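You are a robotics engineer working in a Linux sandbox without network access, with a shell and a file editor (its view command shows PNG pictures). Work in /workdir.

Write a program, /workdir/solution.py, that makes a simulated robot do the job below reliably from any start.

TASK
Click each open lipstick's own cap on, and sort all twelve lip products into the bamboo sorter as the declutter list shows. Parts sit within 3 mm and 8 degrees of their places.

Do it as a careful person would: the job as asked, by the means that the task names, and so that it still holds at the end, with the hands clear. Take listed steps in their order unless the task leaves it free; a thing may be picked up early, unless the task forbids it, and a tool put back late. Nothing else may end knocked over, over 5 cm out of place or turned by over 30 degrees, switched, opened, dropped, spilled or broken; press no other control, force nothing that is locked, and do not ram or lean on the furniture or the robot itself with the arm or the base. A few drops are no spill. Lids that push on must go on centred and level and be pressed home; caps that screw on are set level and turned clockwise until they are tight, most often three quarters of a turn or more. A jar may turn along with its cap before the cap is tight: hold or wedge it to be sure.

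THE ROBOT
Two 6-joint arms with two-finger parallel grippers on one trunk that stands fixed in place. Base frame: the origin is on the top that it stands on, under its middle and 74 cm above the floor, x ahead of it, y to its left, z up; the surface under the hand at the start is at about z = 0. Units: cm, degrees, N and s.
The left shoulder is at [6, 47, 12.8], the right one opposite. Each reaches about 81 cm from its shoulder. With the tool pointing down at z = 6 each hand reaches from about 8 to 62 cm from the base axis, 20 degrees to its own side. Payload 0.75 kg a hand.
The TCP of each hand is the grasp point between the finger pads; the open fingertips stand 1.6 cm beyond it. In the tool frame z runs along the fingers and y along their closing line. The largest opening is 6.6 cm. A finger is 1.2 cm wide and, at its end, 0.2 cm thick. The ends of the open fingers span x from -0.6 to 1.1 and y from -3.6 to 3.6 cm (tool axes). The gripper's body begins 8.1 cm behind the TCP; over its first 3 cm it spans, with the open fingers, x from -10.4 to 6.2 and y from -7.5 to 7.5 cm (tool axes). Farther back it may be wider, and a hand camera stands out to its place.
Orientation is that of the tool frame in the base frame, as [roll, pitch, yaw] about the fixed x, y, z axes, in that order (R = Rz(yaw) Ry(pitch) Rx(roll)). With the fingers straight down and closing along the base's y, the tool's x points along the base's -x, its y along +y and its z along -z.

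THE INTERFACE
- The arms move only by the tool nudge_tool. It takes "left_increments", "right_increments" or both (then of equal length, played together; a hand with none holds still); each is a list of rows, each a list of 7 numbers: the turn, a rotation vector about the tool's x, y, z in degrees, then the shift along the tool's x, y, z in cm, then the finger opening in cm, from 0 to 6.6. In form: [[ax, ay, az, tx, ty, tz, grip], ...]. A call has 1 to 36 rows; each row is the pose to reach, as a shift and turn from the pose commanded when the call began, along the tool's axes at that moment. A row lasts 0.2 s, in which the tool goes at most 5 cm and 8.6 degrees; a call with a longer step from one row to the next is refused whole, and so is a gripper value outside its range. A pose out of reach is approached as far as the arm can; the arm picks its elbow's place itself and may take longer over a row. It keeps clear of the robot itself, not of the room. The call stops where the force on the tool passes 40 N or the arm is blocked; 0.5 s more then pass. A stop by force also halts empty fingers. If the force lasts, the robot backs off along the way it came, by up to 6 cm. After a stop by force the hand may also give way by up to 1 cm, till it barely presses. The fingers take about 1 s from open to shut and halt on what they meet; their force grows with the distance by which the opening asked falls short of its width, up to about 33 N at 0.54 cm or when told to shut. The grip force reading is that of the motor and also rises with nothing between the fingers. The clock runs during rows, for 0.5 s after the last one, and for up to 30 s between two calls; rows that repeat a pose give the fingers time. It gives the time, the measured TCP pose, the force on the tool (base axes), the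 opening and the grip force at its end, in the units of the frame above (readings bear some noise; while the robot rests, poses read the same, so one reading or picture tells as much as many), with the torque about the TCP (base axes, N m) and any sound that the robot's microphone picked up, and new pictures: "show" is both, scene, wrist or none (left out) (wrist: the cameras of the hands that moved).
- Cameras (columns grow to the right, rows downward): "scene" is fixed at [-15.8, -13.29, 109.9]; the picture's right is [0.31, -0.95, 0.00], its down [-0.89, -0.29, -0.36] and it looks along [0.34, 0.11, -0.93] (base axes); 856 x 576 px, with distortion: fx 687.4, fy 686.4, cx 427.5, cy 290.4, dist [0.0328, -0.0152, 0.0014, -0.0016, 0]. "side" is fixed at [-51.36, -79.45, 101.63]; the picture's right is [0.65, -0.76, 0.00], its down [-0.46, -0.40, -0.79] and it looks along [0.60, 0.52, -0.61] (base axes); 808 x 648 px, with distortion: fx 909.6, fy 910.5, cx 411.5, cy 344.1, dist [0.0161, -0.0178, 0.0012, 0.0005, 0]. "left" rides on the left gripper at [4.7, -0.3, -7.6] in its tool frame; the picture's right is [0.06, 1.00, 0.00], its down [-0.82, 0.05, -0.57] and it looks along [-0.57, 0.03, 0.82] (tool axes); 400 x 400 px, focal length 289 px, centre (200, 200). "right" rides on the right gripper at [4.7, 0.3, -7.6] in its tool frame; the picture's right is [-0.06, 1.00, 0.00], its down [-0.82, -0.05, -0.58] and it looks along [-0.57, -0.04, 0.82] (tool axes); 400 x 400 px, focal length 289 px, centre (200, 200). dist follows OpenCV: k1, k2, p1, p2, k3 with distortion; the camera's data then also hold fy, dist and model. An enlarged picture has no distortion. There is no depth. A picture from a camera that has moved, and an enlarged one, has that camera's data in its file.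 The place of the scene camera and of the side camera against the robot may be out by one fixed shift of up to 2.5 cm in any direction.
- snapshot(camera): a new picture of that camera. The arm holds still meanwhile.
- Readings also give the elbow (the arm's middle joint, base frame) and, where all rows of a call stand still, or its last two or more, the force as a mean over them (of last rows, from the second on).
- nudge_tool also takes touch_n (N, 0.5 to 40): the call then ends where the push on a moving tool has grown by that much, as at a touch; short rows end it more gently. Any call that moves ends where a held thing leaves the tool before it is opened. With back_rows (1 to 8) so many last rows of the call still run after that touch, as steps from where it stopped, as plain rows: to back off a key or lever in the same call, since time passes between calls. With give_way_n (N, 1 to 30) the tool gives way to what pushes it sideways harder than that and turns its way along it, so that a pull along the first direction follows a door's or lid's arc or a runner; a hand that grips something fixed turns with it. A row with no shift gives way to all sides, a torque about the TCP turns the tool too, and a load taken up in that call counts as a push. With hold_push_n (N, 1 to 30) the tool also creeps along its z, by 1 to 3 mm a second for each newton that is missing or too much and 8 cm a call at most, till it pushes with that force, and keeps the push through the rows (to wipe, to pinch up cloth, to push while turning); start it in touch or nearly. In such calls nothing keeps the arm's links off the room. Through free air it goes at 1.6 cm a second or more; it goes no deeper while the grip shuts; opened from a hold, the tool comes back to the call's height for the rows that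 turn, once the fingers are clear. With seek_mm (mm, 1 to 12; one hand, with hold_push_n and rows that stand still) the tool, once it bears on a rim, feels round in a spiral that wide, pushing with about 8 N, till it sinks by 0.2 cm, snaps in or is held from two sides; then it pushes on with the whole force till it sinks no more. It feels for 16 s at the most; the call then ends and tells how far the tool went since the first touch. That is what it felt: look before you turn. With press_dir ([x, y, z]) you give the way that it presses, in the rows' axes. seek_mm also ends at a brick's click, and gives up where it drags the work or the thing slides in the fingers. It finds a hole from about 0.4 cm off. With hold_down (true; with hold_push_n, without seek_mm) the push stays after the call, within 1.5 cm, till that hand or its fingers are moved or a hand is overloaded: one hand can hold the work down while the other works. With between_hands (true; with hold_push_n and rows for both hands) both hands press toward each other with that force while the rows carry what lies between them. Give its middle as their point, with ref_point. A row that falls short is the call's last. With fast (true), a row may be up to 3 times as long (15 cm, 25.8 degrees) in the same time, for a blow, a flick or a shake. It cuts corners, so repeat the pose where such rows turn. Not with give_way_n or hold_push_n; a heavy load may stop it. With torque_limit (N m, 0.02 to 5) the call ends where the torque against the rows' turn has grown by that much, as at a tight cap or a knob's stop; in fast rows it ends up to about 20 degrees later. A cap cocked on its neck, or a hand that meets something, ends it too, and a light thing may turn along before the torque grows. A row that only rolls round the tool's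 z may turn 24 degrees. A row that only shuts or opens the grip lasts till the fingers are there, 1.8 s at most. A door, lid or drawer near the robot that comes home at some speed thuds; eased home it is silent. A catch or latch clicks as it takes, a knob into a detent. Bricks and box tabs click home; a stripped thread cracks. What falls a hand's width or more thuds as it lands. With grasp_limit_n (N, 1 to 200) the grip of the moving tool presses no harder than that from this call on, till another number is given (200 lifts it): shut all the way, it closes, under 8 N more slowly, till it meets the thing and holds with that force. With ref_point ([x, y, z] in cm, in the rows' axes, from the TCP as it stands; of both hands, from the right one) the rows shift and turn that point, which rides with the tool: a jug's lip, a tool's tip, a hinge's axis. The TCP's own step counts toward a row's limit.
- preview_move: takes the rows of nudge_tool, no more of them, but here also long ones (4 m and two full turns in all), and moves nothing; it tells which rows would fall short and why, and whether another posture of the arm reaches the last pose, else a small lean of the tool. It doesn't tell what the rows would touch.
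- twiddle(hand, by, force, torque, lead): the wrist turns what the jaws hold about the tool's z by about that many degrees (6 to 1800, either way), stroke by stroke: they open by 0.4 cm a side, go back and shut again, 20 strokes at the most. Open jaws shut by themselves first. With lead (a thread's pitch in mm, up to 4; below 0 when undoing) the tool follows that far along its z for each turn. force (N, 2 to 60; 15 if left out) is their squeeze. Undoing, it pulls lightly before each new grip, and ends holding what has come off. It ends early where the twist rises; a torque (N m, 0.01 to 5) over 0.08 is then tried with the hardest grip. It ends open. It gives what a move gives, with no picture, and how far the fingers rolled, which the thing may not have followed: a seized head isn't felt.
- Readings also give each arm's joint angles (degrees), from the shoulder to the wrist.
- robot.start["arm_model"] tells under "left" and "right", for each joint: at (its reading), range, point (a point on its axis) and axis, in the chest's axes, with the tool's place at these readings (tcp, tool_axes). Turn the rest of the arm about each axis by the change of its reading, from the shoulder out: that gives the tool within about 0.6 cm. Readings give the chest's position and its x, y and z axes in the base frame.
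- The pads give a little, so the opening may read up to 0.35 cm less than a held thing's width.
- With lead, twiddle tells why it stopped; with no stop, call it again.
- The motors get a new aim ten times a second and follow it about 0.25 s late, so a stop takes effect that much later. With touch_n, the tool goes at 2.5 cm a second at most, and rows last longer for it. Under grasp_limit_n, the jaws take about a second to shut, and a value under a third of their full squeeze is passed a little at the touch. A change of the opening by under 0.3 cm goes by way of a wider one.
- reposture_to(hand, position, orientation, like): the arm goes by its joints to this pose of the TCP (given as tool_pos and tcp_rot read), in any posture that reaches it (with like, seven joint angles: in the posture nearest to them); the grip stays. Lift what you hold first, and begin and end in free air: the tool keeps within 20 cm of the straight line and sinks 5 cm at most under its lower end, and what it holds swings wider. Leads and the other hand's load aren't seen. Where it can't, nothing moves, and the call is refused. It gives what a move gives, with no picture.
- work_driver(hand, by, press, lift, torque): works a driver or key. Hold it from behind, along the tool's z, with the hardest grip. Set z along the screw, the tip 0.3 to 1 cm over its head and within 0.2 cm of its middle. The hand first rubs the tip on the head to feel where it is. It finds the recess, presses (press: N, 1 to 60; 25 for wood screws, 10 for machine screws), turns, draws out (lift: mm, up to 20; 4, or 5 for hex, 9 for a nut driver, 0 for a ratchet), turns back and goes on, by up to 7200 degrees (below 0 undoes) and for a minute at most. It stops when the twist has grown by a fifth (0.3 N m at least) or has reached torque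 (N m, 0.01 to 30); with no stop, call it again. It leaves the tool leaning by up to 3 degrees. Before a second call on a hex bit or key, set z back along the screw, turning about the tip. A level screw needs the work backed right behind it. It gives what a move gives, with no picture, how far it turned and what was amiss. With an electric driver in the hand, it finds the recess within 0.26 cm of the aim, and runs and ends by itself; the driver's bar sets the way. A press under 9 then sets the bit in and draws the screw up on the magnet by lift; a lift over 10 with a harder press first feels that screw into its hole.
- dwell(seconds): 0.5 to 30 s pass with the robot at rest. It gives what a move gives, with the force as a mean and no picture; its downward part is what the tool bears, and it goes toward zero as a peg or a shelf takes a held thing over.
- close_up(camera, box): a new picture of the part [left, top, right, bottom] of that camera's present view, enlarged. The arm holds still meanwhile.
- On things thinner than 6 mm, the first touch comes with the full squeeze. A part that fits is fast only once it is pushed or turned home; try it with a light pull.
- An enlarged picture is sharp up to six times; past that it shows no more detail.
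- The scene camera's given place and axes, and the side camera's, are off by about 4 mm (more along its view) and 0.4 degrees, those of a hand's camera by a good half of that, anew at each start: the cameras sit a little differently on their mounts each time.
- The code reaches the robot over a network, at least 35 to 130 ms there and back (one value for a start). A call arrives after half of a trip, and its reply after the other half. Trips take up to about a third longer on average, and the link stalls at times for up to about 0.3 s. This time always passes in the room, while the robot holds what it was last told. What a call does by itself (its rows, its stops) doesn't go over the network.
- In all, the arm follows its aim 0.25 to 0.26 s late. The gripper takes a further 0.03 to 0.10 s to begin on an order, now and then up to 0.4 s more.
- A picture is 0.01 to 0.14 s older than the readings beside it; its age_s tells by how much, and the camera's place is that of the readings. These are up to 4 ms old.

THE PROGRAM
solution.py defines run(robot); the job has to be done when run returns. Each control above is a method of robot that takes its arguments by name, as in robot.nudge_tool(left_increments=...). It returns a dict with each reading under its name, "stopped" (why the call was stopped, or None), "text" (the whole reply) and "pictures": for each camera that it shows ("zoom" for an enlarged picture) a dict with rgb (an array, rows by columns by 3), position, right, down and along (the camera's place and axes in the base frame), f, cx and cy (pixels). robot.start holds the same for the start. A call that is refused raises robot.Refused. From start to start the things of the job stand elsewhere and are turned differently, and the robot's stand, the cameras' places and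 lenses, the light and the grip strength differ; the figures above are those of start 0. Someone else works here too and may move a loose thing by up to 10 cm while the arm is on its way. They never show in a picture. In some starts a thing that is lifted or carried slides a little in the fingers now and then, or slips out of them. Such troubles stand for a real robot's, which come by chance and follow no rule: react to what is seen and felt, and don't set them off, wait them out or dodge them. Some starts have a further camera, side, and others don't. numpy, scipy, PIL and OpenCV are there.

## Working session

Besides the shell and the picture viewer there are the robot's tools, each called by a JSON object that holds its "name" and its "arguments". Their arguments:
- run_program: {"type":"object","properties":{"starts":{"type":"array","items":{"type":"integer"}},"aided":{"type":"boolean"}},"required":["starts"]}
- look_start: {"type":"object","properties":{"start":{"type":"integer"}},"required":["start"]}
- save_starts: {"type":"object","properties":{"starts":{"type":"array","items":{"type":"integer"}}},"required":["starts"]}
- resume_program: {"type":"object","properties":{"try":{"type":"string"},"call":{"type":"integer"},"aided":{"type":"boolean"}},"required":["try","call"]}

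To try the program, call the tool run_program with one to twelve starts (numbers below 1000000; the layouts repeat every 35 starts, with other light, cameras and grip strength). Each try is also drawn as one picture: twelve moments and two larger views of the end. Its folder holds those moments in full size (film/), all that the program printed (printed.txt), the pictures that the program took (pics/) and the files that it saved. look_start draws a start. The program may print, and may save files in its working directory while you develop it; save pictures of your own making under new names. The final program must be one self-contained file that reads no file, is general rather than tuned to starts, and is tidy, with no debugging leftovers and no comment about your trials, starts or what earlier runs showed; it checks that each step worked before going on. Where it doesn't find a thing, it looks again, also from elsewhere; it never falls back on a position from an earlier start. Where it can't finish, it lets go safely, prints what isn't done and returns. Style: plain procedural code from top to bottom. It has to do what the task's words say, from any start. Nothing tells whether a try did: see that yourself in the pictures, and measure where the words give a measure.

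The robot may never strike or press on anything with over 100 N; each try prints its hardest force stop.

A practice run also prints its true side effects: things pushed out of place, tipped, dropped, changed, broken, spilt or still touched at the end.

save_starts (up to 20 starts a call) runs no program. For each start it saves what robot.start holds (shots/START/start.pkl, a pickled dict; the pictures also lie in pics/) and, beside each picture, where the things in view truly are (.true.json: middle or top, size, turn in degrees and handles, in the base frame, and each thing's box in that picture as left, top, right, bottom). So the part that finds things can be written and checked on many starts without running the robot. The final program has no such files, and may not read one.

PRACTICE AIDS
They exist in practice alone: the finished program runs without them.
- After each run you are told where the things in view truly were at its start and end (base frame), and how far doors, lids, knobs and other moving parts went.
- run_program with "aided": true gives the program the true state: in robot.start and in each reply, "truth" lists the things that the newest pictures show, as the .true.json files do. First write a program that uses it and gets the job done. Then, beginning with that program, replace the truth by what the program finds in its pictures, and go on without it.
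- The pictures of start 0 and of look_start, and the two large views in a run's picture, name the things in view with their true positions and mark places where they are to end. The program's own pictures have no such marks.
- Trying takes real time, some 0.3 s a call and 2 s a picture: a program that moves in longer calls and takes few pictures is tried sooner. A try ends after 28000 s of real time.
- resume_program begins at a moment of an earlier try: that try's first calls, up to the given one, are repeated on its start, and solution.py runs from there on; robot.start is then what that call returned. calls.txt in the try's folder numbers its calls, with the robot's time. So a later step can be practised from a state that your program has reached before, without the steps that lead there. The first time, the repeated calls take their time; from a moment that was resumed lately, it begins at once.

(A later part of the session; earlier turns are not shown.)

```bash
cd /workdir; cat src/55_finding.py
```

```text
# ---------------------------------------------------------------------------
# Finding the things
# ---------------------------------------------------------------------------

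CLEAR, FAINT = 0.6, 0.3  # likeness


def list_colours(view):
    """The paper's colour, and that of each icon which the picture shows, by section and kind."""
    def pixels(points):
        return project(view, carry(W['list'] @ SHEET, points))

    blank = pixels([[up, column + 5.8, 0] for up in range(5, 22) for column in COLUMNS])
    spread, icons = np.stack(np.meshgrid(*[np.linspace(-1, 1, 5)] * 2, 0), -1).reshape(-1, 3), {}
    for (section, column), (kind, (up, left, half)) in itertools.product(enumerate(COLUMNS), ICONS.items()):
        patch = pixels(spread * [*half, 0] + [up, column + left, 0])
        if in_sight(view, patch).all():
            icons[section, kind] = np.median(sample(view['rgb'], patch), 0)
    return np.median(sample(view['rgb'], blank[in_sight(view, blank)]), 0), icons


def list_by_hand(section, kind):
    """A picture of an icon on the list from a hand's camera."""
    icon = carry(W['list'] @ SHEET, [ICONS[kind][0], COLUMNS[section], 0])
    poses = [tool_pose(icon + rz(heading * DEG) @ [-19, 0, 4], heading, 25) for heading in range(-40, 41, 10)]
    cost, T, side = cheapest(*((*best_pose(side, poses, OPEN, (), 0), side) for side in SIDES))
    if cost == np.inf:
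        raise Setback('no hand gets a view of the list')
    travel(side, T)
    view = hand_view(side)
    view['pose'], share, _, _ = find_hand_camera(view, placed(W['list'], list_outline(0.4)), 4)
    park(side)
    if share < 0.5:
        raise Setback('the list cannot be made out')
    return view


def read_list():
    """Makes the things from the list: each entry's icon gives the colour, its column the section."""
    W['paper'], icons = list_colours(scene_view(carry(W['list'] @ SHEET, SHEET_CORNERS), 16))
    things = []
    for section, kind in itertools.product(range(len(COLUMNS)), ICONS):
        if (section, kind) not in icons:
            paper, more = list_colours(list_by_hand(section, kind))
            icons = {entry: colour * W['paper'] / paper for entry, colour in more.items()} | icons
        name = f'the {SECTION_NAMES[section]} {PRODUCT_NAMES[kind]}'
        if (section, kind) not in icons:
            raise Setback(f'the list does not show {name}')
        thing = {'name': name, 'shape': kind, 'kind': kind, 'section': section, 'colour': icons[section, kind], 'pose': None,
                 'last_place': None, 'refuted': [], 'tried': [], 'setbacks': 0, 'fumbles': 0, 'cleared': False}
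        things.append(thing)
        if kind in ('slim', 'wide'):
            cap = dict(thing, name=name + "'s cap", shape=kind + ' cap', refuted=[], tried=[])
            thing.update(shape='open ' + kind, cap=cap)
            things.append(cap)
    W['things'] = things


def table_colour(view):
    """The bare table's colour in the picture, or None if too little of it shows."""
    height, width = view['hidden'].shape
    pixels = np.stack(np.meshgrid(np.linspace(3, width - 4, 50), np.linspace(3, height - 4, 50)), -1).reshape(-1, 2)
    low, high = at_height(view, pixels, 0), at_height(view, pixels, SORTER_TOP)
    bare = on_table(low) & (ground(low) + ground(high) == 0) & ~behind_list(view['pose'][:3, 3], low)
    colours = sample(view['rgb'], pixels[bare & in_sight(view, pixels) & (sight_line(view, pixels)[:, 2] < 0)])
    colours = colours[colours.max(1) > 60]
    return np.median(colours, 0) if len(colours) > 300 else None


def on_table(points):
    return (np.abs(carry(inv(W['table']), points)[..., :2] - TABLE[0]) < TABLE[1]).all(-1)


def room_to_robot(points):
    """The distance along the table to the foot of the pole and to the arms' base plates."""
    return np.min([norm(points[:, :2], axis=1) - 6] + [norm(points[:, :2] - SHOULDER[side][:2], axis=1) - 10.5 for side in SIDES], 0)


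def note_colour_cast(view):
    colour = table_colour(view)
    if colour is not None:
        W['table_colours'].setdefault(view['camera'], []).append(colour)


def tone(rgb):
    """Hue, as a complex number that is zero for the list's paper, and brightness."""
    rgb = np.asarray(rgb, np.float32) * (150 / W['paper']).astype(np.float32) + 10
    total = rgb.sum(-1)
    return rgb @ np.exp(2j * np.pi * np.arange(3) / 3).astype(np.complex64) / total, total


def colour_gap(hues, light, colour):
    """How far pixels are from a colour, which glare may make both brighter and paler."""
    hue, own_light = tone(colour)
    relative = hues * np.conj(hue) / abs(hue)
    palest = abs(hue) * np.clip(0.85 * own_light / light, 0.3, 1)
    darker = np.maximum(0.55 - light / own_light, 0)
    return np.sqrt(relative.imag ** 2 + 0.3 * (relative.real - np.clip(relative.real, palest, abs(hue))) ** 2 + 0.5 * darker ** 2)


def prepare_search(view):
    """Adds the layers in which things are searched for: tones, the gap to plain backgrounds, and edges."""
    colours = W['table_colours']
    reference, usual = colours['scene'][0], np.median(colours.get(view['camera'], colours['scene']), 0)
    present = table_colour(view)
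    gain = reference / usual * (1 if present is None else np.clip(usual.sum() / present.sum(), 0.6, 1.6))
    shrink = max(1.5 / view['scale'], 0.04)
    small = cv2.resize(view['rgb'], None, fx=shrink, fy=shrink, interpolation=cv2.INTER_AREA)
    backdrop = cv2.resize(cv2.medianBlur(small, 11), view['rgb'].shape[1::-1])
    hues, light = tone(cv2.GaussianBlur(view['rgb'], (0, 0), 1.0) * gain.astype(np.float32))
    backdrops = (0, tone(reference)[0]) + (() if view['camera'] in SIDES else (tone(backdrop * gain)[0],))
    plain = np.min([abs(hues - hue) for hue in backdrops], 0)
    view['tones'] = np.dstack([hues.real, hues.imag, light, plain]).astype(np.float32)
    view['field'] = edge_field(view, max(1, 0.09 * view['scale']))


def colour_match(view, thing, points):
    """From 0 to 1: how much better the thing's colour explains these points than the alternatives do."""
    real, imaginary, light, plain = np.moveaxis(sample(view['tones'], project(view, points)), -1, 0)
    gaps = {other['section']: colour_gap(real + 1j * imaginary, light + 1, other['colour'])
            for other in W['things'] if other['kind'] == thing['kind'] and 'cap' not in other['shape']}
    gap = gaps.pop(thing['section'])
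    lead = np.min([plain, *gaps.values()], 0) - gap
    return np.exp(-(gap / 0.15) ** 2) * (0.5 + 0.5 * np.tanh(lead / 0.025))


def behind_list(eye, points):
    sheet = inv(W['list'] @ SHEET)
    eye, points = carry(sheet, eye), carry(sheet, points)
    crossing = eye + (points - eye) * eye[2] / (eye[2] - points[..., 2:] + 1e-9)
    return (points[..., 2] * eye[2] < 0) & (np.abs(crossing[..., :2] - [14.85, 0]) < [15.5, 21.2]).all(-1)


def likeness(view, thing, T, shifts=np.zeros((1, 3))):
    """From 0 to 1: how much the picture looks like the thing, by colour and edges, for each shift of its pose."""
    def mean_in_sight(values, points):
        seen = in_sight(view, project(view, points))
        return (values * seen).sum(1) / np.maximum(seen.sum(1), 0.35 * seen.shape[1] + 1)

    eye = view['pose'][:3, 3]
    edges = outline_of(thing['shape'], T, eye, 0.3)
    coloured, other = (mean_in_sight(colour_match(view, thing, points + shifts[:, None]), points + shifts[:, None])
                       for points in patches_of(thing['shape'], T, eye))
    points = edges[:, :3] + shifts[:, None]
    support = edge_support(view['field'], project(view, points), drawn(view, edges)[1])
    outlined = mean_in_sight(0.6 * np.tanh(support / 0.2) + 0.4 * np.minimum(support / 0.8, 1), points)
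    return np.sqrt(coloured) * (1 - 0.6 * other) * outlined


def snugness(view, thing, T):
    """How much more of the thing's colour there is just inside of its silhouette than just outside."""
    eye = view['pose'][:3, 3]
    edges = outline_of(thing['shape'], T, eye, 0.15)
    edges = edges[in_sight(view, project(view, edges[:, :3]))]
    rays = unit(edges[:, :3] - eye)
    sides = edges[:, :3] + np.array([0.07, -0.07])[:, None, None] * unit(np.cross(edges[:, 3:], rays))
    along = sides[:, :, None] + rays[:, None] * np.sinh(np.linspace(-4, 4, 31))[:, None] / 4
    hit = (distance(thing['shape'], carry(inv(T), along)).min(2) < 0).astype(float)
    inward = hit[0] - hit[1]
    return inward @ np.subtract(*colour_match(view, thing, sides)) / (np.abs(inward).sum() + 5)


def line_strength(view, shape, T, height):
    """How sharp a line runs round the thing at about that height."""
    angles = (azimuth(carry(inv(T), view['pose'][:3, 3])) + np.linspace(-50, 50, 21)) * DEG
    ring = radius(shape) * np.c_[np.cos(angles), np.sin(angles), 0 * angles]
    heights = height + np.arange(-0.15, 0.151, 0.01)
    shades = sample(view['log'], project(view, carry(T, ring + heights[:, None, None] * UP)))
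    return norm(np.median(shades[6:] + shades[:-6] - 2 * shades[3:-3], 1), axis=1).max()


def righted(view, shape, T):
    """T, or for a lying thing T turned end over end, if the line that marks its ends shows clearly at the other one."""
    if shape not in MARK or upright(T):
        return T
    length = PROFILES[shape][-1][0]
    right, wrong = (line_strength(view, shape, T, height) for height in (MARK[shape], length - MARK[shape]))
    trace('mark', right, wrong)
    return T @ pose(rx(np.pi), length * UP) if wrong > 2 * right + 0.03 else T


def stances(shape, lying):
    """The ways in which a thing can rest on the origin, with its coloured part over it."""
    if shape == 'gloss':
        return [] if lying else [flat(0, 0, yaw) for yaw in range(0, 360, 6)]
    if not lying or shape == 'pot':
        return [] if lying else [np.eye(4)]
    level = pose(ry(90 * DEG), [-1.8 if 'open' in shape else -HEIGHT[shape] / 2, 0, radius(shape)])
    return [flat(0, 0, yaw) @ level for yaw in range(0, 360 if 'open' in shape else 180, 9)]


def seats(shape):
    """The poses in which a thing can sit in the sorter's or the rack's hollows."""
    kind = shape.replace('open ', '').replace(' cap', '')
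    return ([hollow(kind, section) for section in range(3)]
            + [W['rack'] @ flat(u, v, 0, RACK_FLOOR) for (u, v), size in RACK_HOLES if size == kind])


def hollow(kind, section):
    u, v = HOLLOWS[kind]
    return W['sorter'] @ flat(u, v + SECTIONS[section], 90, HOLLOW_FLOOR[kind])


def plausibility(thing, T):
    """How likely a thing is to be there: seldom lying, on top of the sorter or the rack, or where it was not before."""
    doubt = 0.7 ** sum(norm(T[:3, 3] - place) < 1 for place in thing['refuted'])
    if sunk(T):
        return doubt * (0.6 if 'cap' in thing['shape'] else 1.0)
    return doubt * (1.0 if upright(T) else 0.9) * (0.6 if ground(T[:3, 3]) > TRAY_FLOOR else 1.0)


def sightings_of(view, thing, lying):
    """The likeliest poses of a thing in the picture, each as (likeness, pose)."""
    shape, eye, turns = thing['shape'], view['pose'][:3, 3], stances(thing['shape'], lying)
    probes = view['spots'] + UP * (2 * radius(shape) if lying else HEIGHT[shape] - 0.2)
    busy = sample(view['busy'], project(view, probes))[:, 0] * ~behind_list(eye, probes)
    spots, probes, busy = (array[busy > 0.03] for array in (view['spots'], probes, busy))
    strength = colour_match(view, thing, probes)
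    spots, probes, busy, strength = (array[strength > 0.25] for array in (spots, probes, busy, strength))
    if len(turns) == 1 and len(spots) and 'open' not in shape:
        rim = placed(pose(np.eye(3), 0.12 * UP), circle([0, 0, 0], radius(shape), 12))
        support = edge_support(view['field'], *drawn(view, rim + np.c_[probes, 0 * probes][:, None]))
        busy = np.tanh(support / 0.2).mean(1) / 5
    spots = spots[np.argsort(-strength * np.minimum(busy / 0.2, 1))[:2500 if len(turns) == 1 else 800]]
    cells = np.c_[spots[:, :2] // (0.15 * eye[2]), spots[:, 2]]
    found, firsts = [], np.sort(np.unique(cells, axis=0, return_index=True)[1])
    for cell in cells[firsts[:max(5, 60 // len(turns))]]:
        near = spots[(cells == cell).all(1)]
        for stance in turns:
            scores = likeness(view, thing, shifted(stance, near[0]), near - near[0])
            found += [(scores[i], shifted(stance, near[i])) for i in np.argsort(-scores)[:20]]
    distinct = []
    for _, T in sorted(found, key=lambda item: -item[0])[:600]:
        if len(distinct) < 5 and all(norm(T[:3, 3] - other[:3, 3]) > 1.5 for other in distinct):
            distinct.append(T)
    poses = [fit_thing(view, shape, T, 0.25)[0] for T in distinct]
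    if not lying:
        poses = [T for T in poses if all(norm(T[:2, 3] - seat[:2, 3]) > 1.2 for seat in seats(shape))] + seats(shape)
    return [(likeness(view, thing, T)[0] * plausibility(thing, T), T) for T in poses]


def spine(shape, T):
    """Points along a thing's length."""
    if shape == 'gloss':
        return carry(T, np.outer(np.linspace(-3.8, 3.8, 9), [1, 0, 0]) + UP * GLOSS[2])
    return carry(T, np.outer(np.linspace(0.5, HEIGHT[shape] - 0.5, 9), UP))


def claimed(view, thing, T):
    """Whether the thing, at T, would be in the place of another one or in its part of the picture."""
    points = spine(thing['shape'], T)
    for other in W['things']:
        if other is not thing and other['pose'] is not None:
            local, eye = carry(inv(other['pose']), points), carry(inv(other['pose']), view['pose'][:3, 3])
            gaps = distance(other['shape'], local[:, None] + unit(eye - local)[:, None] * np.arange(-9, 9.1, 0.5)[:, None])
            if gaps[:, 18].min() < 0.5 * radius(thing['shape']) or (gaps.min(1) < 0).mean() > 0.6:
                return True
    return False


def find_things(view, things):
    """Gives poses to those of the things that the picture shows, the clearest first."""
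    prepare_search(view)
    view['busy'] = cv2.GaussianBlur(norm(view['field'], axis=2), (0, 0), 0.6 * view['scale'])
    spots = np.stack(np.meshgrid(np.arange(-8, 76, 0.25), np.arange(-66, 66, 0.25), 0), -1).reshape(-1, 3)
    spots[:, 2] = ground(spots)
    view['spots'] = spots[on_table(spots) & (room_to_robot(spots) > 0) & in_sight(view, project(view, spots + 2 * UP))]
    for stage, least in (((False,), CLEAR), ((False, True), FAINT)):
        for thing in W['things']:
            if thing['pose'] is not None:
                paint(view['busy'], project(view, bounds(thing['shape'], thing['pose'], -0.1)), 0)
        assign(view, [(score, T, thing) for thing in things if thing['pose'] is None for lying in stage
                      if stances(thing['shape'], lying) for score, T in sightings_of(view, thing, lying)], least)


def assign(view, options, least):
    """Takes the likeliest options that do not clash. Faint ones and caps must hold up in an enlarged picture."""
    for score, T, thing in sorted(options, key=lambda option: -option[0]):
        if score <= least or thing['pose'] is not None or claimed(view, thing, T):
            continue
        if score < CLEAR or 'cap' in thing['shape'] or not upright(T):
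            closer = look_at(view['camera'], bounds(thing['shape'], T, 1.8))
            resemblance, share, T = refit(closer, thing, T, 1.0)
            trace('borne', thing, closer, T, resemblance, share)
            if resemblance < FAINT or share < 0.48 or rather_lipstick(closer, thing, T):
                continue
            T = righted(closer, thing['shape'], T)
        thing.update(pose=T, score=score)


def refit(view, thing, T, span):
    """The thing's best pose within span of T, after its likeness there and the share of its outline on edges."""
    prepare_search(view)
    shape, centre, starts = thing['shape'], middle(thing['shape'], T), []
    steps = np.linspace(-span, span, 21 if span > 0.9 else 9)
    shifts = np.stack(np.meshgrid(steps, steps, 0), -1).reshape(-1, 3)
    for yaw in (0, -5, 5, 180, 175, 185) if shape == 'gloss' else (0,) if upright(T) else (0, -8, 8, -16, 16):
        turned = pose(rz(yaw * DEG), centre) @ pose(np.eye(3), -centre) @ T
        scores = likeness(view, thing, turned, shifts) * (1 - 0.1 * (norm(shifts, axis=1) / span) ** 2)
        starts.append((scores.max(), shifted(turned, shifts[scores.argmax()])))
    fits = [fit_thing(view, shape, start, 0.15) for start in [T] + [start for _, start in sorted(starts, key=lambda item: -item[0])[:3]]]
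    return max(((likeness(view, thing, T)[0], share, T) for T, share, _ in fits), key=lambda fit: fit[0] + fit[1])


def rather_lipstick(view, thing, T):
    """Whether what passes for a cap is the foot of an open lipstick."""
    trace('rather', thing['name'], 'cap' in thing['shape'] and upright(T) and fit_thing(view, 'open ' + thing['kind'], T, 0.1)[1])
    return 'cap' in thing['shape'] and upright(T) and fit_thing(view, 'open ' + thing['kind'], T, 0.1)[1] > 0.62


def fit_shape(view, shape, T, frame, spread, reach):
    """Fits a pose to the picture's edges, by turns and shifts in a frame.

    Also gives the share of the outline that lies on them, and the number of its points in sight.
    """
    scale = pixels_per_cm(view, middle(shape, T))
    outline = placed(inv(frame), outline_of(shape, T, view['pose'][:3, 3], max(0.06, 3 / scale)))
    x, share, count, _ = fit_edges(view, lambda x: drawn(view, placed(frame @ twist(x), outline)), spread,
                                   np.geomspace(max(reach * scale, 3), max(2, 0.035 * scale), 5))
    return frame @ twist(x) @ inv(frame) @ T, share * min(1, count / (0.3 * len(outline))), count


def fit_thing(view, shape, T, reach):
    """Fits the pose of a thing that rests on something."""
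    yaw = 0.01 if shape != 'gloss' and upright(T) else 4
    return fit_shape(view, shape, T, pose(np.eye(3), middle(shape, T)), [0.01, 0.01, yaw, reach, reach, 0.001], reach)
```

```bash
cd /workdir; cat src/60_planning.py
```

```text
# ---------------------------------------------------------------------------
# Planning: where the hands fit and what the arms reach
# ---------------------------------------------------------------------------

GRIP = np.array([0.35, 0.0, 1.0])  # the tool's point that is set on a thing's axis
GRIP_DEPTH = {'open slim': 5.0, 'open wide': 1.9, 'slim cap': 0.9, 'wide cap': 0.9,  # below the thing's top
              'slim': 1.8, 'wide': 1.5, 'pot': 0.45, 'gloss': 0.2}
FINGER = np.array([[1.6, -0.3, 0.95, 0, 0.3], [-1, -1.3, 1.45, 0.25, 1.35],  # z, then the limits in x and outward
                   [-4.5, -3, 2.8, 0.6, 2.8], [-7.2, -3, 2.8, 0.6, 2.8]])
TILTS = {0: 0, 12: 0.3, 22: 1.0, 30: 2.0, 37: 3.5, -12: 1.0, -24: 3.0}  # and what each costs
STANDING_UP_TILTS = {62: 0, 56: 0.5, 68: 0.5}
LYING_TILTS = {90: 0, -90: 0, 102: 0.5, -78: 0.5, 78: 1.0, -102: 1.0, 114: 2.0, -66: 2.0}
STOPOVER_COST = 4.5
SORTING_ORDER = ('gloss', 'pot', 'wide', 'slim')
PATIENCE = 6  # setbacks with one thing
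TRAVEL_HEIGHT = 11.0
ARM_FOOT = (10.0, 7.6)  # radius and height
LONGEST_SPAN = 59.2  # from shoulder to wrist


def shell(low, high, step):
    """Points on the faces of a box."""
    axes = [np.linspace(a, b, 2 + int((b - a) / step)) for a, b in zip(low, high)]
    grid = np.stack(np.meshgrid(*axes), -1).reshape(-1, 3)
    return grid[((grid == low) | (grid == high)).any(1)]


HAND_BODY = np.vstack([shell((-2.2, -7.8, -10), (2.2, 7.8, -7.2), 1.5), shell((3.3, -1.4, -9.3), (6.4, 1.4, -6.6), 1.5),
                       shell((-12.3, -2.5, -13.7), (-6, 2.5, -9), 2), shell((-4, -4, -23), (4, 4, -10), 3)])


def finger_section(z, opening):
    x0, x1, y0, y1 = (np.interp(-z, -FINGER[:, 0], FINGER[:, i]) for i in range(1, 5))
    return [(x, opening / 2 + y, z) for x in np.linspace(x0, x1, 4) for y in (y0, y1)]


@functools.cache
def hand_points(opening):
    """Points on the gripper, in the tool's frame."""
    finger = np.vstack([finger_section(z, opening) for z in np.arange(1.6, -7.2, -0.7)])
    return np.vstack([finger, finger * [1, -1, 1], HAND_BODY])


def loaded_hand(side):
    """Points on the gripper and on what it holds."""
    points, held = hand_points(round(W['width'][side], 1)), W['held'][side]
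    return np.vstack([points, bounds(held['shape'], held['in_hand'])]) if held else points


def segment_distance(points, a, b):
    along = np.clip((points - a) @ (b - a) / ((b - a) @ (b - a)), 0, 1)
    return norm(points - a - along[:, None] * (b - a), axis=1)


def room_to_furniture(side, T, points):
    """The least distance from the arm, and from these points on its hand at T, to walls, list, pole and robot."""
    elbow, wrist, _ = arm_points(side, inverse(side, T))
    where = np.vstack([carry(T, points), np.linspace(elbow, wrist, 6)])
    walls = (TABLE[0] + TABLE[1] - carry(inv(W['table']), where)[:, :2]).min(1)
    board = box_distance(carry(inv(W['list'] @ SHEET), where) - [14.85, 0, -0.3], [15.2, 21.3, 0.5])
    gaps = np.min([walls, board, segment_distance(where, np.zeros(3), np.array([-18, 0, 45])) - 5.5], 0)
    return min(gaps[:-6].min(), gaps[-6:].min() - 4.5, room_to_foot(side, T, points),
               segment_distance(where[:-6], SHOULDER[side], elbow).min() - 4)


def room_to_foot(side, T, points):
    """The least distance from these points on the hand at T to the arm's foot, as the robot reads it."""
    x, y, z = (carry(forward(side, joints_for(side, T)), points) - SHOULDER[side] * [1, 1, 0]).T
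    return overshoot(np.hypot(x, y) - ARM_FOOT[0], z - ARM_FOOT[1]).min()


def permitted(side, T, opening, margin):
    """Asks the robot, which keeps clear of itself, whether the hand may come down to T and by the margin nearer to its foot."""
    key = (side, opening, margin, *T.round(2).ravel())
    if key not in W['permitted']:
        if not W['held'][side] and not 0 <= W['opening'][side] - opening < 0.4:
            set_opening(side, opening)  # the preview goes by the present opening
        deeper = shifted(T, margin * unit(SHOULDER[side] * [1, 1, 0] - T[:3, 3]) - (margin + 0.1) * UP)
        path = joint_path(side, [shifted(T, TRAVEL_HEIGHT * UP), deeper])
        path[-1] += friction(path[-1]) * downward(side, path[-1]) - sag(path[-1])
        rows = [[*untwist(inv(W['aim'][side]) @ forward(side, q)).tolist(), opening] for q in path[::-1 - len(path) // 7][::-1]]
        short = call('preview_move', **{side + '_increments': rows}).get(side + ' hand would fall short', '')
        W['permitted'][key] = str(len(rows)) not in short.split('(')[0]
    return W['permitted'][key]


def room_to_things(points, spared=()):
    """The least distance from points to the things on the table."""
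    least, points = 9.0, points[points[:, 2] < TRAVEL_HEIGHT + 1]
    for thing in W['things']:
        if thing['pose'] is not None and all(thing['name'] != other['name'] for other in spared):
            near = points[(np.abs(points - middle(thing['shape'], thing['pose'])) < 6.5).all(1)]
            if len(near):
                least = min(least, distance(thing['shape'], carry(inv(thing['pose']), near)).min())
    return least


def room_to_ground(points):
    """The least distance from points to the table and the fixtures that lie on it."""
    gaps, points = [points[:, 2].min()], points[points[:, 2] < max(6, points[:, 2].min() + 1)]
    for name, top in (('sorter', SORTER_TOP), ('rack', RACK_TOP)):
        gaps.append(box_distance(carry(inv(W[name]), points), [*FOOTPRINT[name], top]).min())
    x, y, z = np.abs(carry(inv(W['tray']), points)).T
    rim = np.maximum(x - FOOTPRINT['tray'][0], y - FOOTPRINT['tray'][1])
    gaps += [overshoot(np.abs(rim + 0.3) - 0.45, z - TRAY_RIM).min(), overshoot(rim, z - TRAY_FLOOR).min()]
    gaps += [overshoot(norm(points[:, :2] - SHOULDER[side][:2], axis=1) - 11, z - 1).min() for side in SIDES]
    return min(gaps)


def strain(side, T):
    """How awkward a tool pose is for the arm; infinite if it is out of reach."""
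    wrist = T[:3, 3] - HAND * T[:3, 2] - SHOULDER[side]
    span, reach = norm(wrist), norm(wrist[:2])
    if span > LONGEST_SPAN or reach < 12:
        return np.inf
    waist, shoulder, elbow, roll, pitch, spin = inverse(side, T) / DEG - W['calibration'][side][:6]
    if not (abs(waist) < 120 and -95 < shoulder < 64 and 8 < elbow < 170 and abs(roll) < 105 and 20 < pitch < 121 and abs(spin) < 165):
        return np.inf
    return norm([max(0, span - 50) / 8, max(0, 20 - reach) / 8, roll / 70, spin / 140, T[2, 1] / 0.13]) ** 2


def within_reach(side, T):
    """T, drawn toward the shoulder if it is too far from it."""
    wrist = T[:3, 3] - HAND * T[:3, 2] - SHOULDER[side]
    excess = norm(wrist[:2]) - np.sqrt((LONGEST_SPAN - 0.3) ** 2 - wrist[2] ** 2)
    return shifted(T, -unit(wrist * [1, 1, 0]) * max(0, excess))


def raised(side, T, height):
    """T, lifted till the hand and its load are that far above the table."""
    return within_reach(side, shifted(T, UP * max(0, height - carry(T, loaded_hand(side))[:, 2].min())))


def tucked(side, bearing, reach, height=23):
    return tool_pose(SHOULDER[side] * [1, 1, 0] + rz(bearing * DEG) @ [reach, 0, height], bearing, 0)


def parked(side):
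    """Where the arm hides next to nothing from the scene camera."""
    return tucked(side, 0 if side == 'left' else -15, 27, 33)


def drawn_back(T, height):
    """T, raised by that much, and moved back so that the hand's camera still sees what was between the fingers."""
    lean = max(0, -T[2, 0])
    return shifted(T, height * (UP - unit(T[:3, 2] * [1, 1, 0]) * lean))


def route_room(side, stations):
    """The least clearance on the way through these poses; zero if it leaves the arm's reach."""
    least, points = 9.0, loaded_hand(side)
    for q in joint_path(side, stations)[1::2]:
        T = true_pose(side, forward(side, q))
        least = min(least, room_to_furniture(side, T, points[::2]))
    return least


def travel(side, goal):
    """Goes up, over the things, and down to the goal."""
    now = tool(side)
    bearings = [azimuth(T[:3, 3] - HAND * T[:3, 2] - SHOULDER[side]) for T in (now, goal)]
    up, over = raised(side, now, TRAVEL_HEIGHT), raised(side, shifted(goal, 1.5 * UP), TRAVEL_HEIGHT)
    rise, fall = ([within_reach(side, T) for T in line] for line in (straight(now, up), straight(over, goal)))
    inward = [shifted(T, rz(bearing * DEG) @ [-7, 0, 3]) for T, bearing in zip((up, over), bearings)]
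    detours = ([], [tucked(side, np.mean(bearings), 36)], inward, [tucked(side, bearing, 34) for bearing in bearings],
               [inward[0], *(tucked(side, bearing, 32) for bearing in bearings), inward[1]])
    best, most = None, -np.inf
    for detour in detours:
        room = route_room(side, [up, *detour, over]) if all(strain(side, T) < np.inf for T in detour) else -np.inf
        if room > most + 0.3 or best is None:
            best, most = detour, room
        if most > 1.8:
            break
    swing(side, [*rise, up, *best, over, over, *fall])


def park(side):
    if norm(tool(side)[:3, 3] - parked(side)[:3, 3]) > 3:
        travel(side, parked(side))


def holds(thing, goal):
    """The ways to hold a thing on its way to the goal, each as its cost and the tool's pose in the thing's frame."""
    shape, standing, options = thing['shape'], upright(thing['pose']), []
    tilts = TILTS if standing else STANDING_UP_TILTS if upright(goal) else LYING_TILTS
    if shape == 'gloss':
        shifts = {(-0.8, 0): 0, (-2, 0): 1.2, (1, 0): 1.5, (-0.8, 0.25): 2.0, (2.2, 0): 3.0, (-3.3, 0): 4.0, (3.3, 0): 4.5}
    elif standing:
        shifts = {(0, 0): 0, (0.4, 0): 2.5}
    else:
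        shifts = {(0, 0): 0} if upright(goal) else {(0, 0): 0.5, (0, -1.2): 0, (0, -2.4): 0.5}
    for tilt, (across, up) in itertools.product(tilts, shifts):
        point = np.array([across, 0, HEIGHT[shape] - GRIP_DEPTH[shape] + up])
        if standing:
            point[2] += 0.6 * (np.cos(tilt * DEG) + abs(np.sin(tilt * DEG)) - 1)  # the fingertips stay as low
        else:
            point[0] = np.sign(tilt) * min(0, radius(shape) - 1.0)
        end_on = tilt < 0 and standing and 'cap' in shape  # the camera can hardly tell how such a cap leans
        options.append((tilts[tilt] + shifts[across, up] + end_on * (7 if goal[2, 3] > TRAY_RIM else 1),
                        tool_pose(point, 0, tilt) @ pose(np.eye(3), -GRIP)))
    return sorted(options, key=lambda option: option[0])


def spun(shape, T, hold):
    """The tool poses with this hold on a thing at T; they differ by turns that leave the thing looking the same."""
    spins = (0, 180) if shape == 'gloss' or not upright(T) else range(0, 360, 12)
    return [T @ flat(0, 0, spin) @ hold for spin in spins]


def grasps(shape, T, hold):
    """The tool poses for taking a thing at T. A gloss can be taken with the hand leaning aside; the fingers square it."""
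    pivot = pose(np.eye(3), carry(hold, GRIP + [0, 0, 0.6]))
    return [grasp for lean in ((0, 18, -18, 27, -27) if shape == 'gloss' else (0,))
            for grasp in spun(shape, T, pivot @ pose(rx(lean * DEG), 0) @ inv(pivot) @ hold)]


def approach_opening(shape):
    return round(2 * radius(shape) + 1.2, 1)


def crowding(side, T, opening, spared, margin=0.2):
    """The cost of the hand's being at T and above it, from how near it comes to anything; infinite if it lacks the margin."""
    hand = hand_points(opening)
    points = carry(T, hand)
    if points[:, 2].min() < 0:
        return np.inf
    room = min(room_to_things(points, spared), room_to_ground(points[points[:, 2] > points[:, 2].min() + 0.7])) - 0.05
    if room < margin or room_to_ground(points) < margin - 0.2:
        return np.inf
    for higher in (T, within_reach(side, shifted(T, 8 * UP)), within_reach(side, drawn_back(T, 8))):
        room = min(room, room_to_furniture(side, higher, hand) - 0.5)
    if room < margin or room_to_foot(side, T, hand) < 2.5 and not permitted(side, T, opening, margin):
        return np.inf
    return 4 * max(0, 1 - (room - margin) / 1.2) ** 2


def best_pose(side, poses, opening, spared, headroom, budget=np.inf):
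    """The cheapest of these tool poses, as (cost, pose). The arm must reach the headroom above it too."""
    best = (np.inf, None)
    for cost, i in sorted((strain(side, T), i) for i, T in enumerate(poses)):
        if cost >= min(best[0], budget):
            break
        cost = max(cost, strain(side, shifted(poses[i], headroom * UP)))
        if cost < min(best[0], budget):
            best = cheapest(best, (cost + crowding(side, poses[i], opening, spared), poses[i]))
    return best


def cheapest(*options):
    return min(options, key=lambda option: option[0])


def best_release(side, thing, hold, goal, spared, budget=np.inf):
    """The best tool pose for letting go at the goal, as (cost, pose). A thing that has slid may be let go a little higher."""
    poses = [shifted(T, 0.3 * UP * (thing['pose'] is None)) for T in spun(thing['shape'], goal, hold)]
    return best_pose(side, poses, approach_opening(thing['shape']) - 0.3, (thing, *spared), 5, budget)


def plan_move(thing, goal, spared=()):
    """The best way to take a thing to the goal with one arm, as (cost, side, hold, tool pose for taking it)."""
    shape, best, side = thing['shape'], (np.inf, None, None, None), holder(thing)
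    if thing['pose'] is None:
        return best_release(side, thing, inv(thing['in_hand']), goal, spared)[0], side, None, None
    for (cost, hold), side in itertools.product(holds(thing, goal), SIDES):
        cost += 1.5 * sum(side == tried[0] and np.allclose(hold, tried[1]) for tried in thing['tried'])
        if cost < best[0]:
            cost += best_release(side, thing, hold, goal, spared, best[0] - cost)[0]
        if cost < best[0]:
            more, start = best_pose(side, grasps(shape, thing['pose'], hold), approach_opening(shape), (thing,), 3, best[0] - cost)
            best = cheapest(best, (cost + more, side, hold, start))
    return best


def holder(thing):
    return next((side for side in SIDES if W['held'][side] and W['held'][side]['name'] == thing['name']), None)


def lying(thing):
    """Whether a thing lies, or is held as it was picked up lying."""
    return abs(thing['in_hand'][2, 2]) < 0.7 if thing['pose'] is None else not upright(thing['pose'])


def free_spots(thing, near, size):
    """Places on the bare table with room for a thing of that radius; roomy ones and those near the given point first."""
    spots = np.stack(np.meshgrid(np.arange(8, 56, 1.5), np.arange(-44, 45, 1.5), 0), -1).reshape(-1, 3)
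    gaps = [norm(spots, axis=1) - 7] + [norm(spots[:, :2] - SHOULDER[side][:2], axis=1) - 16 for side in SIDES]
    gaps += [box_distance(carry(inv(W[name]), spots), [*half, 9]) for name, half in FOOTPRINT.items()]
    gaps.append(box_distance(carry(inv(W['list']), spots) - [15, 0, 0], [20, 23, 9]))
    gaps += [distance(other['shape'], carry(inv(other['pose']), spots + UP)) - 1 for other in W['things']
             if other['name'] != thing['name'] and other['pose'] is not None]
    room = np.min(gaps, 0) - size
    costs, chosen = norm(spots[:, :2] - near, axis=1) + 5 * np.maximum(0, 3.5 - room), []
    for spot in spots[room > 1.2][np.argsort(costs[room > 1.2])]:
        if len(chosen) < 8 and all(norm(spot - other) > 5 for other in chosen):
            chosen.append(spot)
    return chosen


def standing_places(thing):
    """Where a thing can be stood for a while, within the reach of both arms if possible."""
    near = np.array([W['sorter'][0, 3] - 13, 0])
    if thing['shape'] == 'gloss':
        return [flat(x, y, yaw) for x, y, _ in free_spots(thing, near, GLOSS[0] - 0.5)[:4] for yaw in (90, 30, -30)]
    places = [flat(x, y, 0) for x, y, _ in free_spots(thing, near, radius(thing['shape']))]
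    if thing['shape'] in ('slim', 'open slim') and not lying(thing):
        return [T for T in seats('slim')[1:] if room_to_things(carry(T, [2 * UP])) > 0.3][:4] + places
    return places


def lying_places(thing):
    """Where a thing can be laid so that it points away from a shoulder, for that arm to stand it up."""
    half = HEIGHT[thing['shape']] / 2
    level = pose(ry(90 * DEG), [-half, 0, radius(thing['shape'])])
    return [flat(x, y, azimuth(np.array([x, y]) - SHOULDER[side][:2]) + turn) @ level
            for turn in (0, 35, -35) for x, y, _ in free_spots(thing, np.array([W['sorter'][0, 3] - 13, 0]), half - 0.5)[:5]
            for side in SIDES if 30 < norm([x, y] - SHOULDER[side][:2]) < 50]


def best_stopover(thing, places, onward, budget=np.inf):
    """The best place to put a thing down, as (cost, place). onward tells the further cost for the thing once there."""
    best = (budget, None)
    for rank, place in enumerate(places):
        cost = STOPOVER_COST + 0.15 * rank + (2 if 'slim' in thing['shape'] and not sunk(place) else 0)
        if cost < best[0]:
            cost += plan_move(thing, place)[0]
        if cost < best[0]:
            cost += onward(dict(thing, pose=place))
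        best = cheapest(best, (cost, place))
    return best if best[1] is not None else (np.inf, None)


def plan_aside(thing):
    return best_stopover(thing, standing_places(thing), lambda _: 0)


def plan_standing_up(thing):
    """Where to put a lying thing next, as (cost, place): on its foot if an arm can do so, or else turned round."""
    best = plan_aside(thing)
    return cheapest(best, best_stopover(thing, lying_places(thing), lambda turned: plan_aside(turned)[0], best[0] - STOPOVER_COST))


def plan_route(thing, goal, spared=()):
    """Where to put a thing next on its way to the goal, as (cost, place). The place is the goal if it can go right there."""
    best = (plan_move(thing, goal, spared)[0] + (3 * thing['fumbles'] if holder(thing) else 0), goal)
    return cheapest(best, best_stopover(thing, standing_places(thing), lambda moved: plan_move(moved, goal, spared)[0], best[0]))


def known(thing):
    return thing['pose'] is not None or holder(thing) is not None


def lipstick_of(cap):
    return next(thing for thing in W['things'] if thing.get('cap') is cap)


def cap_seat(lipstick):
    """Where the cap is when it is on."""
    return lipstick['pose'] @ flat(0, 0, 0, CAP_SEAT[lipstick['shape']])


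def is_sorted(thing):
    goal = hollow(thing['kind'], thing['section'])
    return (thing['shape'] == thing['kind'] and thing['pose'] is not None and sunk(thing['pose'])
            and norm(thing['pose'][:3, 3] - goal[:3, 3]) < 0.6)


def plan_step(thing):
    """What to do with a thing next, as (cost, place, the lipstick that it is to go on there)."""
    if lying(thing):
        return *plan_standing_up(thing), None
    if thing['shape'] == thing['kind']:
        return *plan_route(thing, hollow(thing['kind'], thing['section'])), None
    lipstick = lipstick_of(thing) if 'cap' in thing['shape'] else None
    if lipstick is None or lipstick['pose'] is None or lying(lipstick):
        return np.inf, None, None
    seat = cap_seat(lipstick)
    cost, place = plan_route(thing, seat, (lipstick,))
    return cost, place, lipstick if place is seat else None


def choose_among(things):
    """The first easy step for one of these things, or else the easiest, as (cost, place, lipstick, thing)."""
    best = (np.inf, None, None, None)
    for thing in things:
        cost, place, lipstick = plan_step(thing)
        best = cheapest(best, (cost + 2 * thing['setbacks'], place, lipstick, thing))
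        if best[0] < 7:
            break
    return best


def choose_clearing(stuck):
    """A step that moves something away from a thing that no hand gets at."""
    def gap(other):
        return min(norm(other['pose'][:2, 3] - thing['pose'][:2, 3]) for thing in stuck)

    loose = [other for other in W['things'] if other['pose'] is not None and not (other['cleared'] or is_sorted(other))]
    for other in sorted(loose, key=gap) if stuck else ():
        cost, place = plan_aside(other) if gap(other) < 13 and not lying(other) else (np.inf, None)
        if cost < np.inf:
            other['cleared'] = True
            return cost, place, None, other
    return np.inf, None, None, None


def choose_step():
    """The next step, as (place, lipstick, thing): first what is in hand, then all caps, then the sorting."""
    for thing in filter(None, W['held'].values()):
        cost, place, lipstick = plan_step(thing)
        return (place, lipstick, thing) if cost < np.inf and thing['setbacks'] < PATIENCE else (plan_aside(thing)[1], None, thing)
    pending = [thing for thing in W['things'] if known(thing) and not is_sorted(thing) and thing['setbacks'] < PATIENCE]
    uncapped = [thing for thing in pending if thing['shape'] != thing['kind']]
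    products = [thing for kind in SORTING_ORDER for thing in pending if thing['shape'] == kind]
    for things in (uncapped, products):
        best = choose_among(things)
        if best[0] == np.inf:
            best = choose_clearing(things)
        if best[0] < np.inf:
            return best[1:]
    return None, None, None
```

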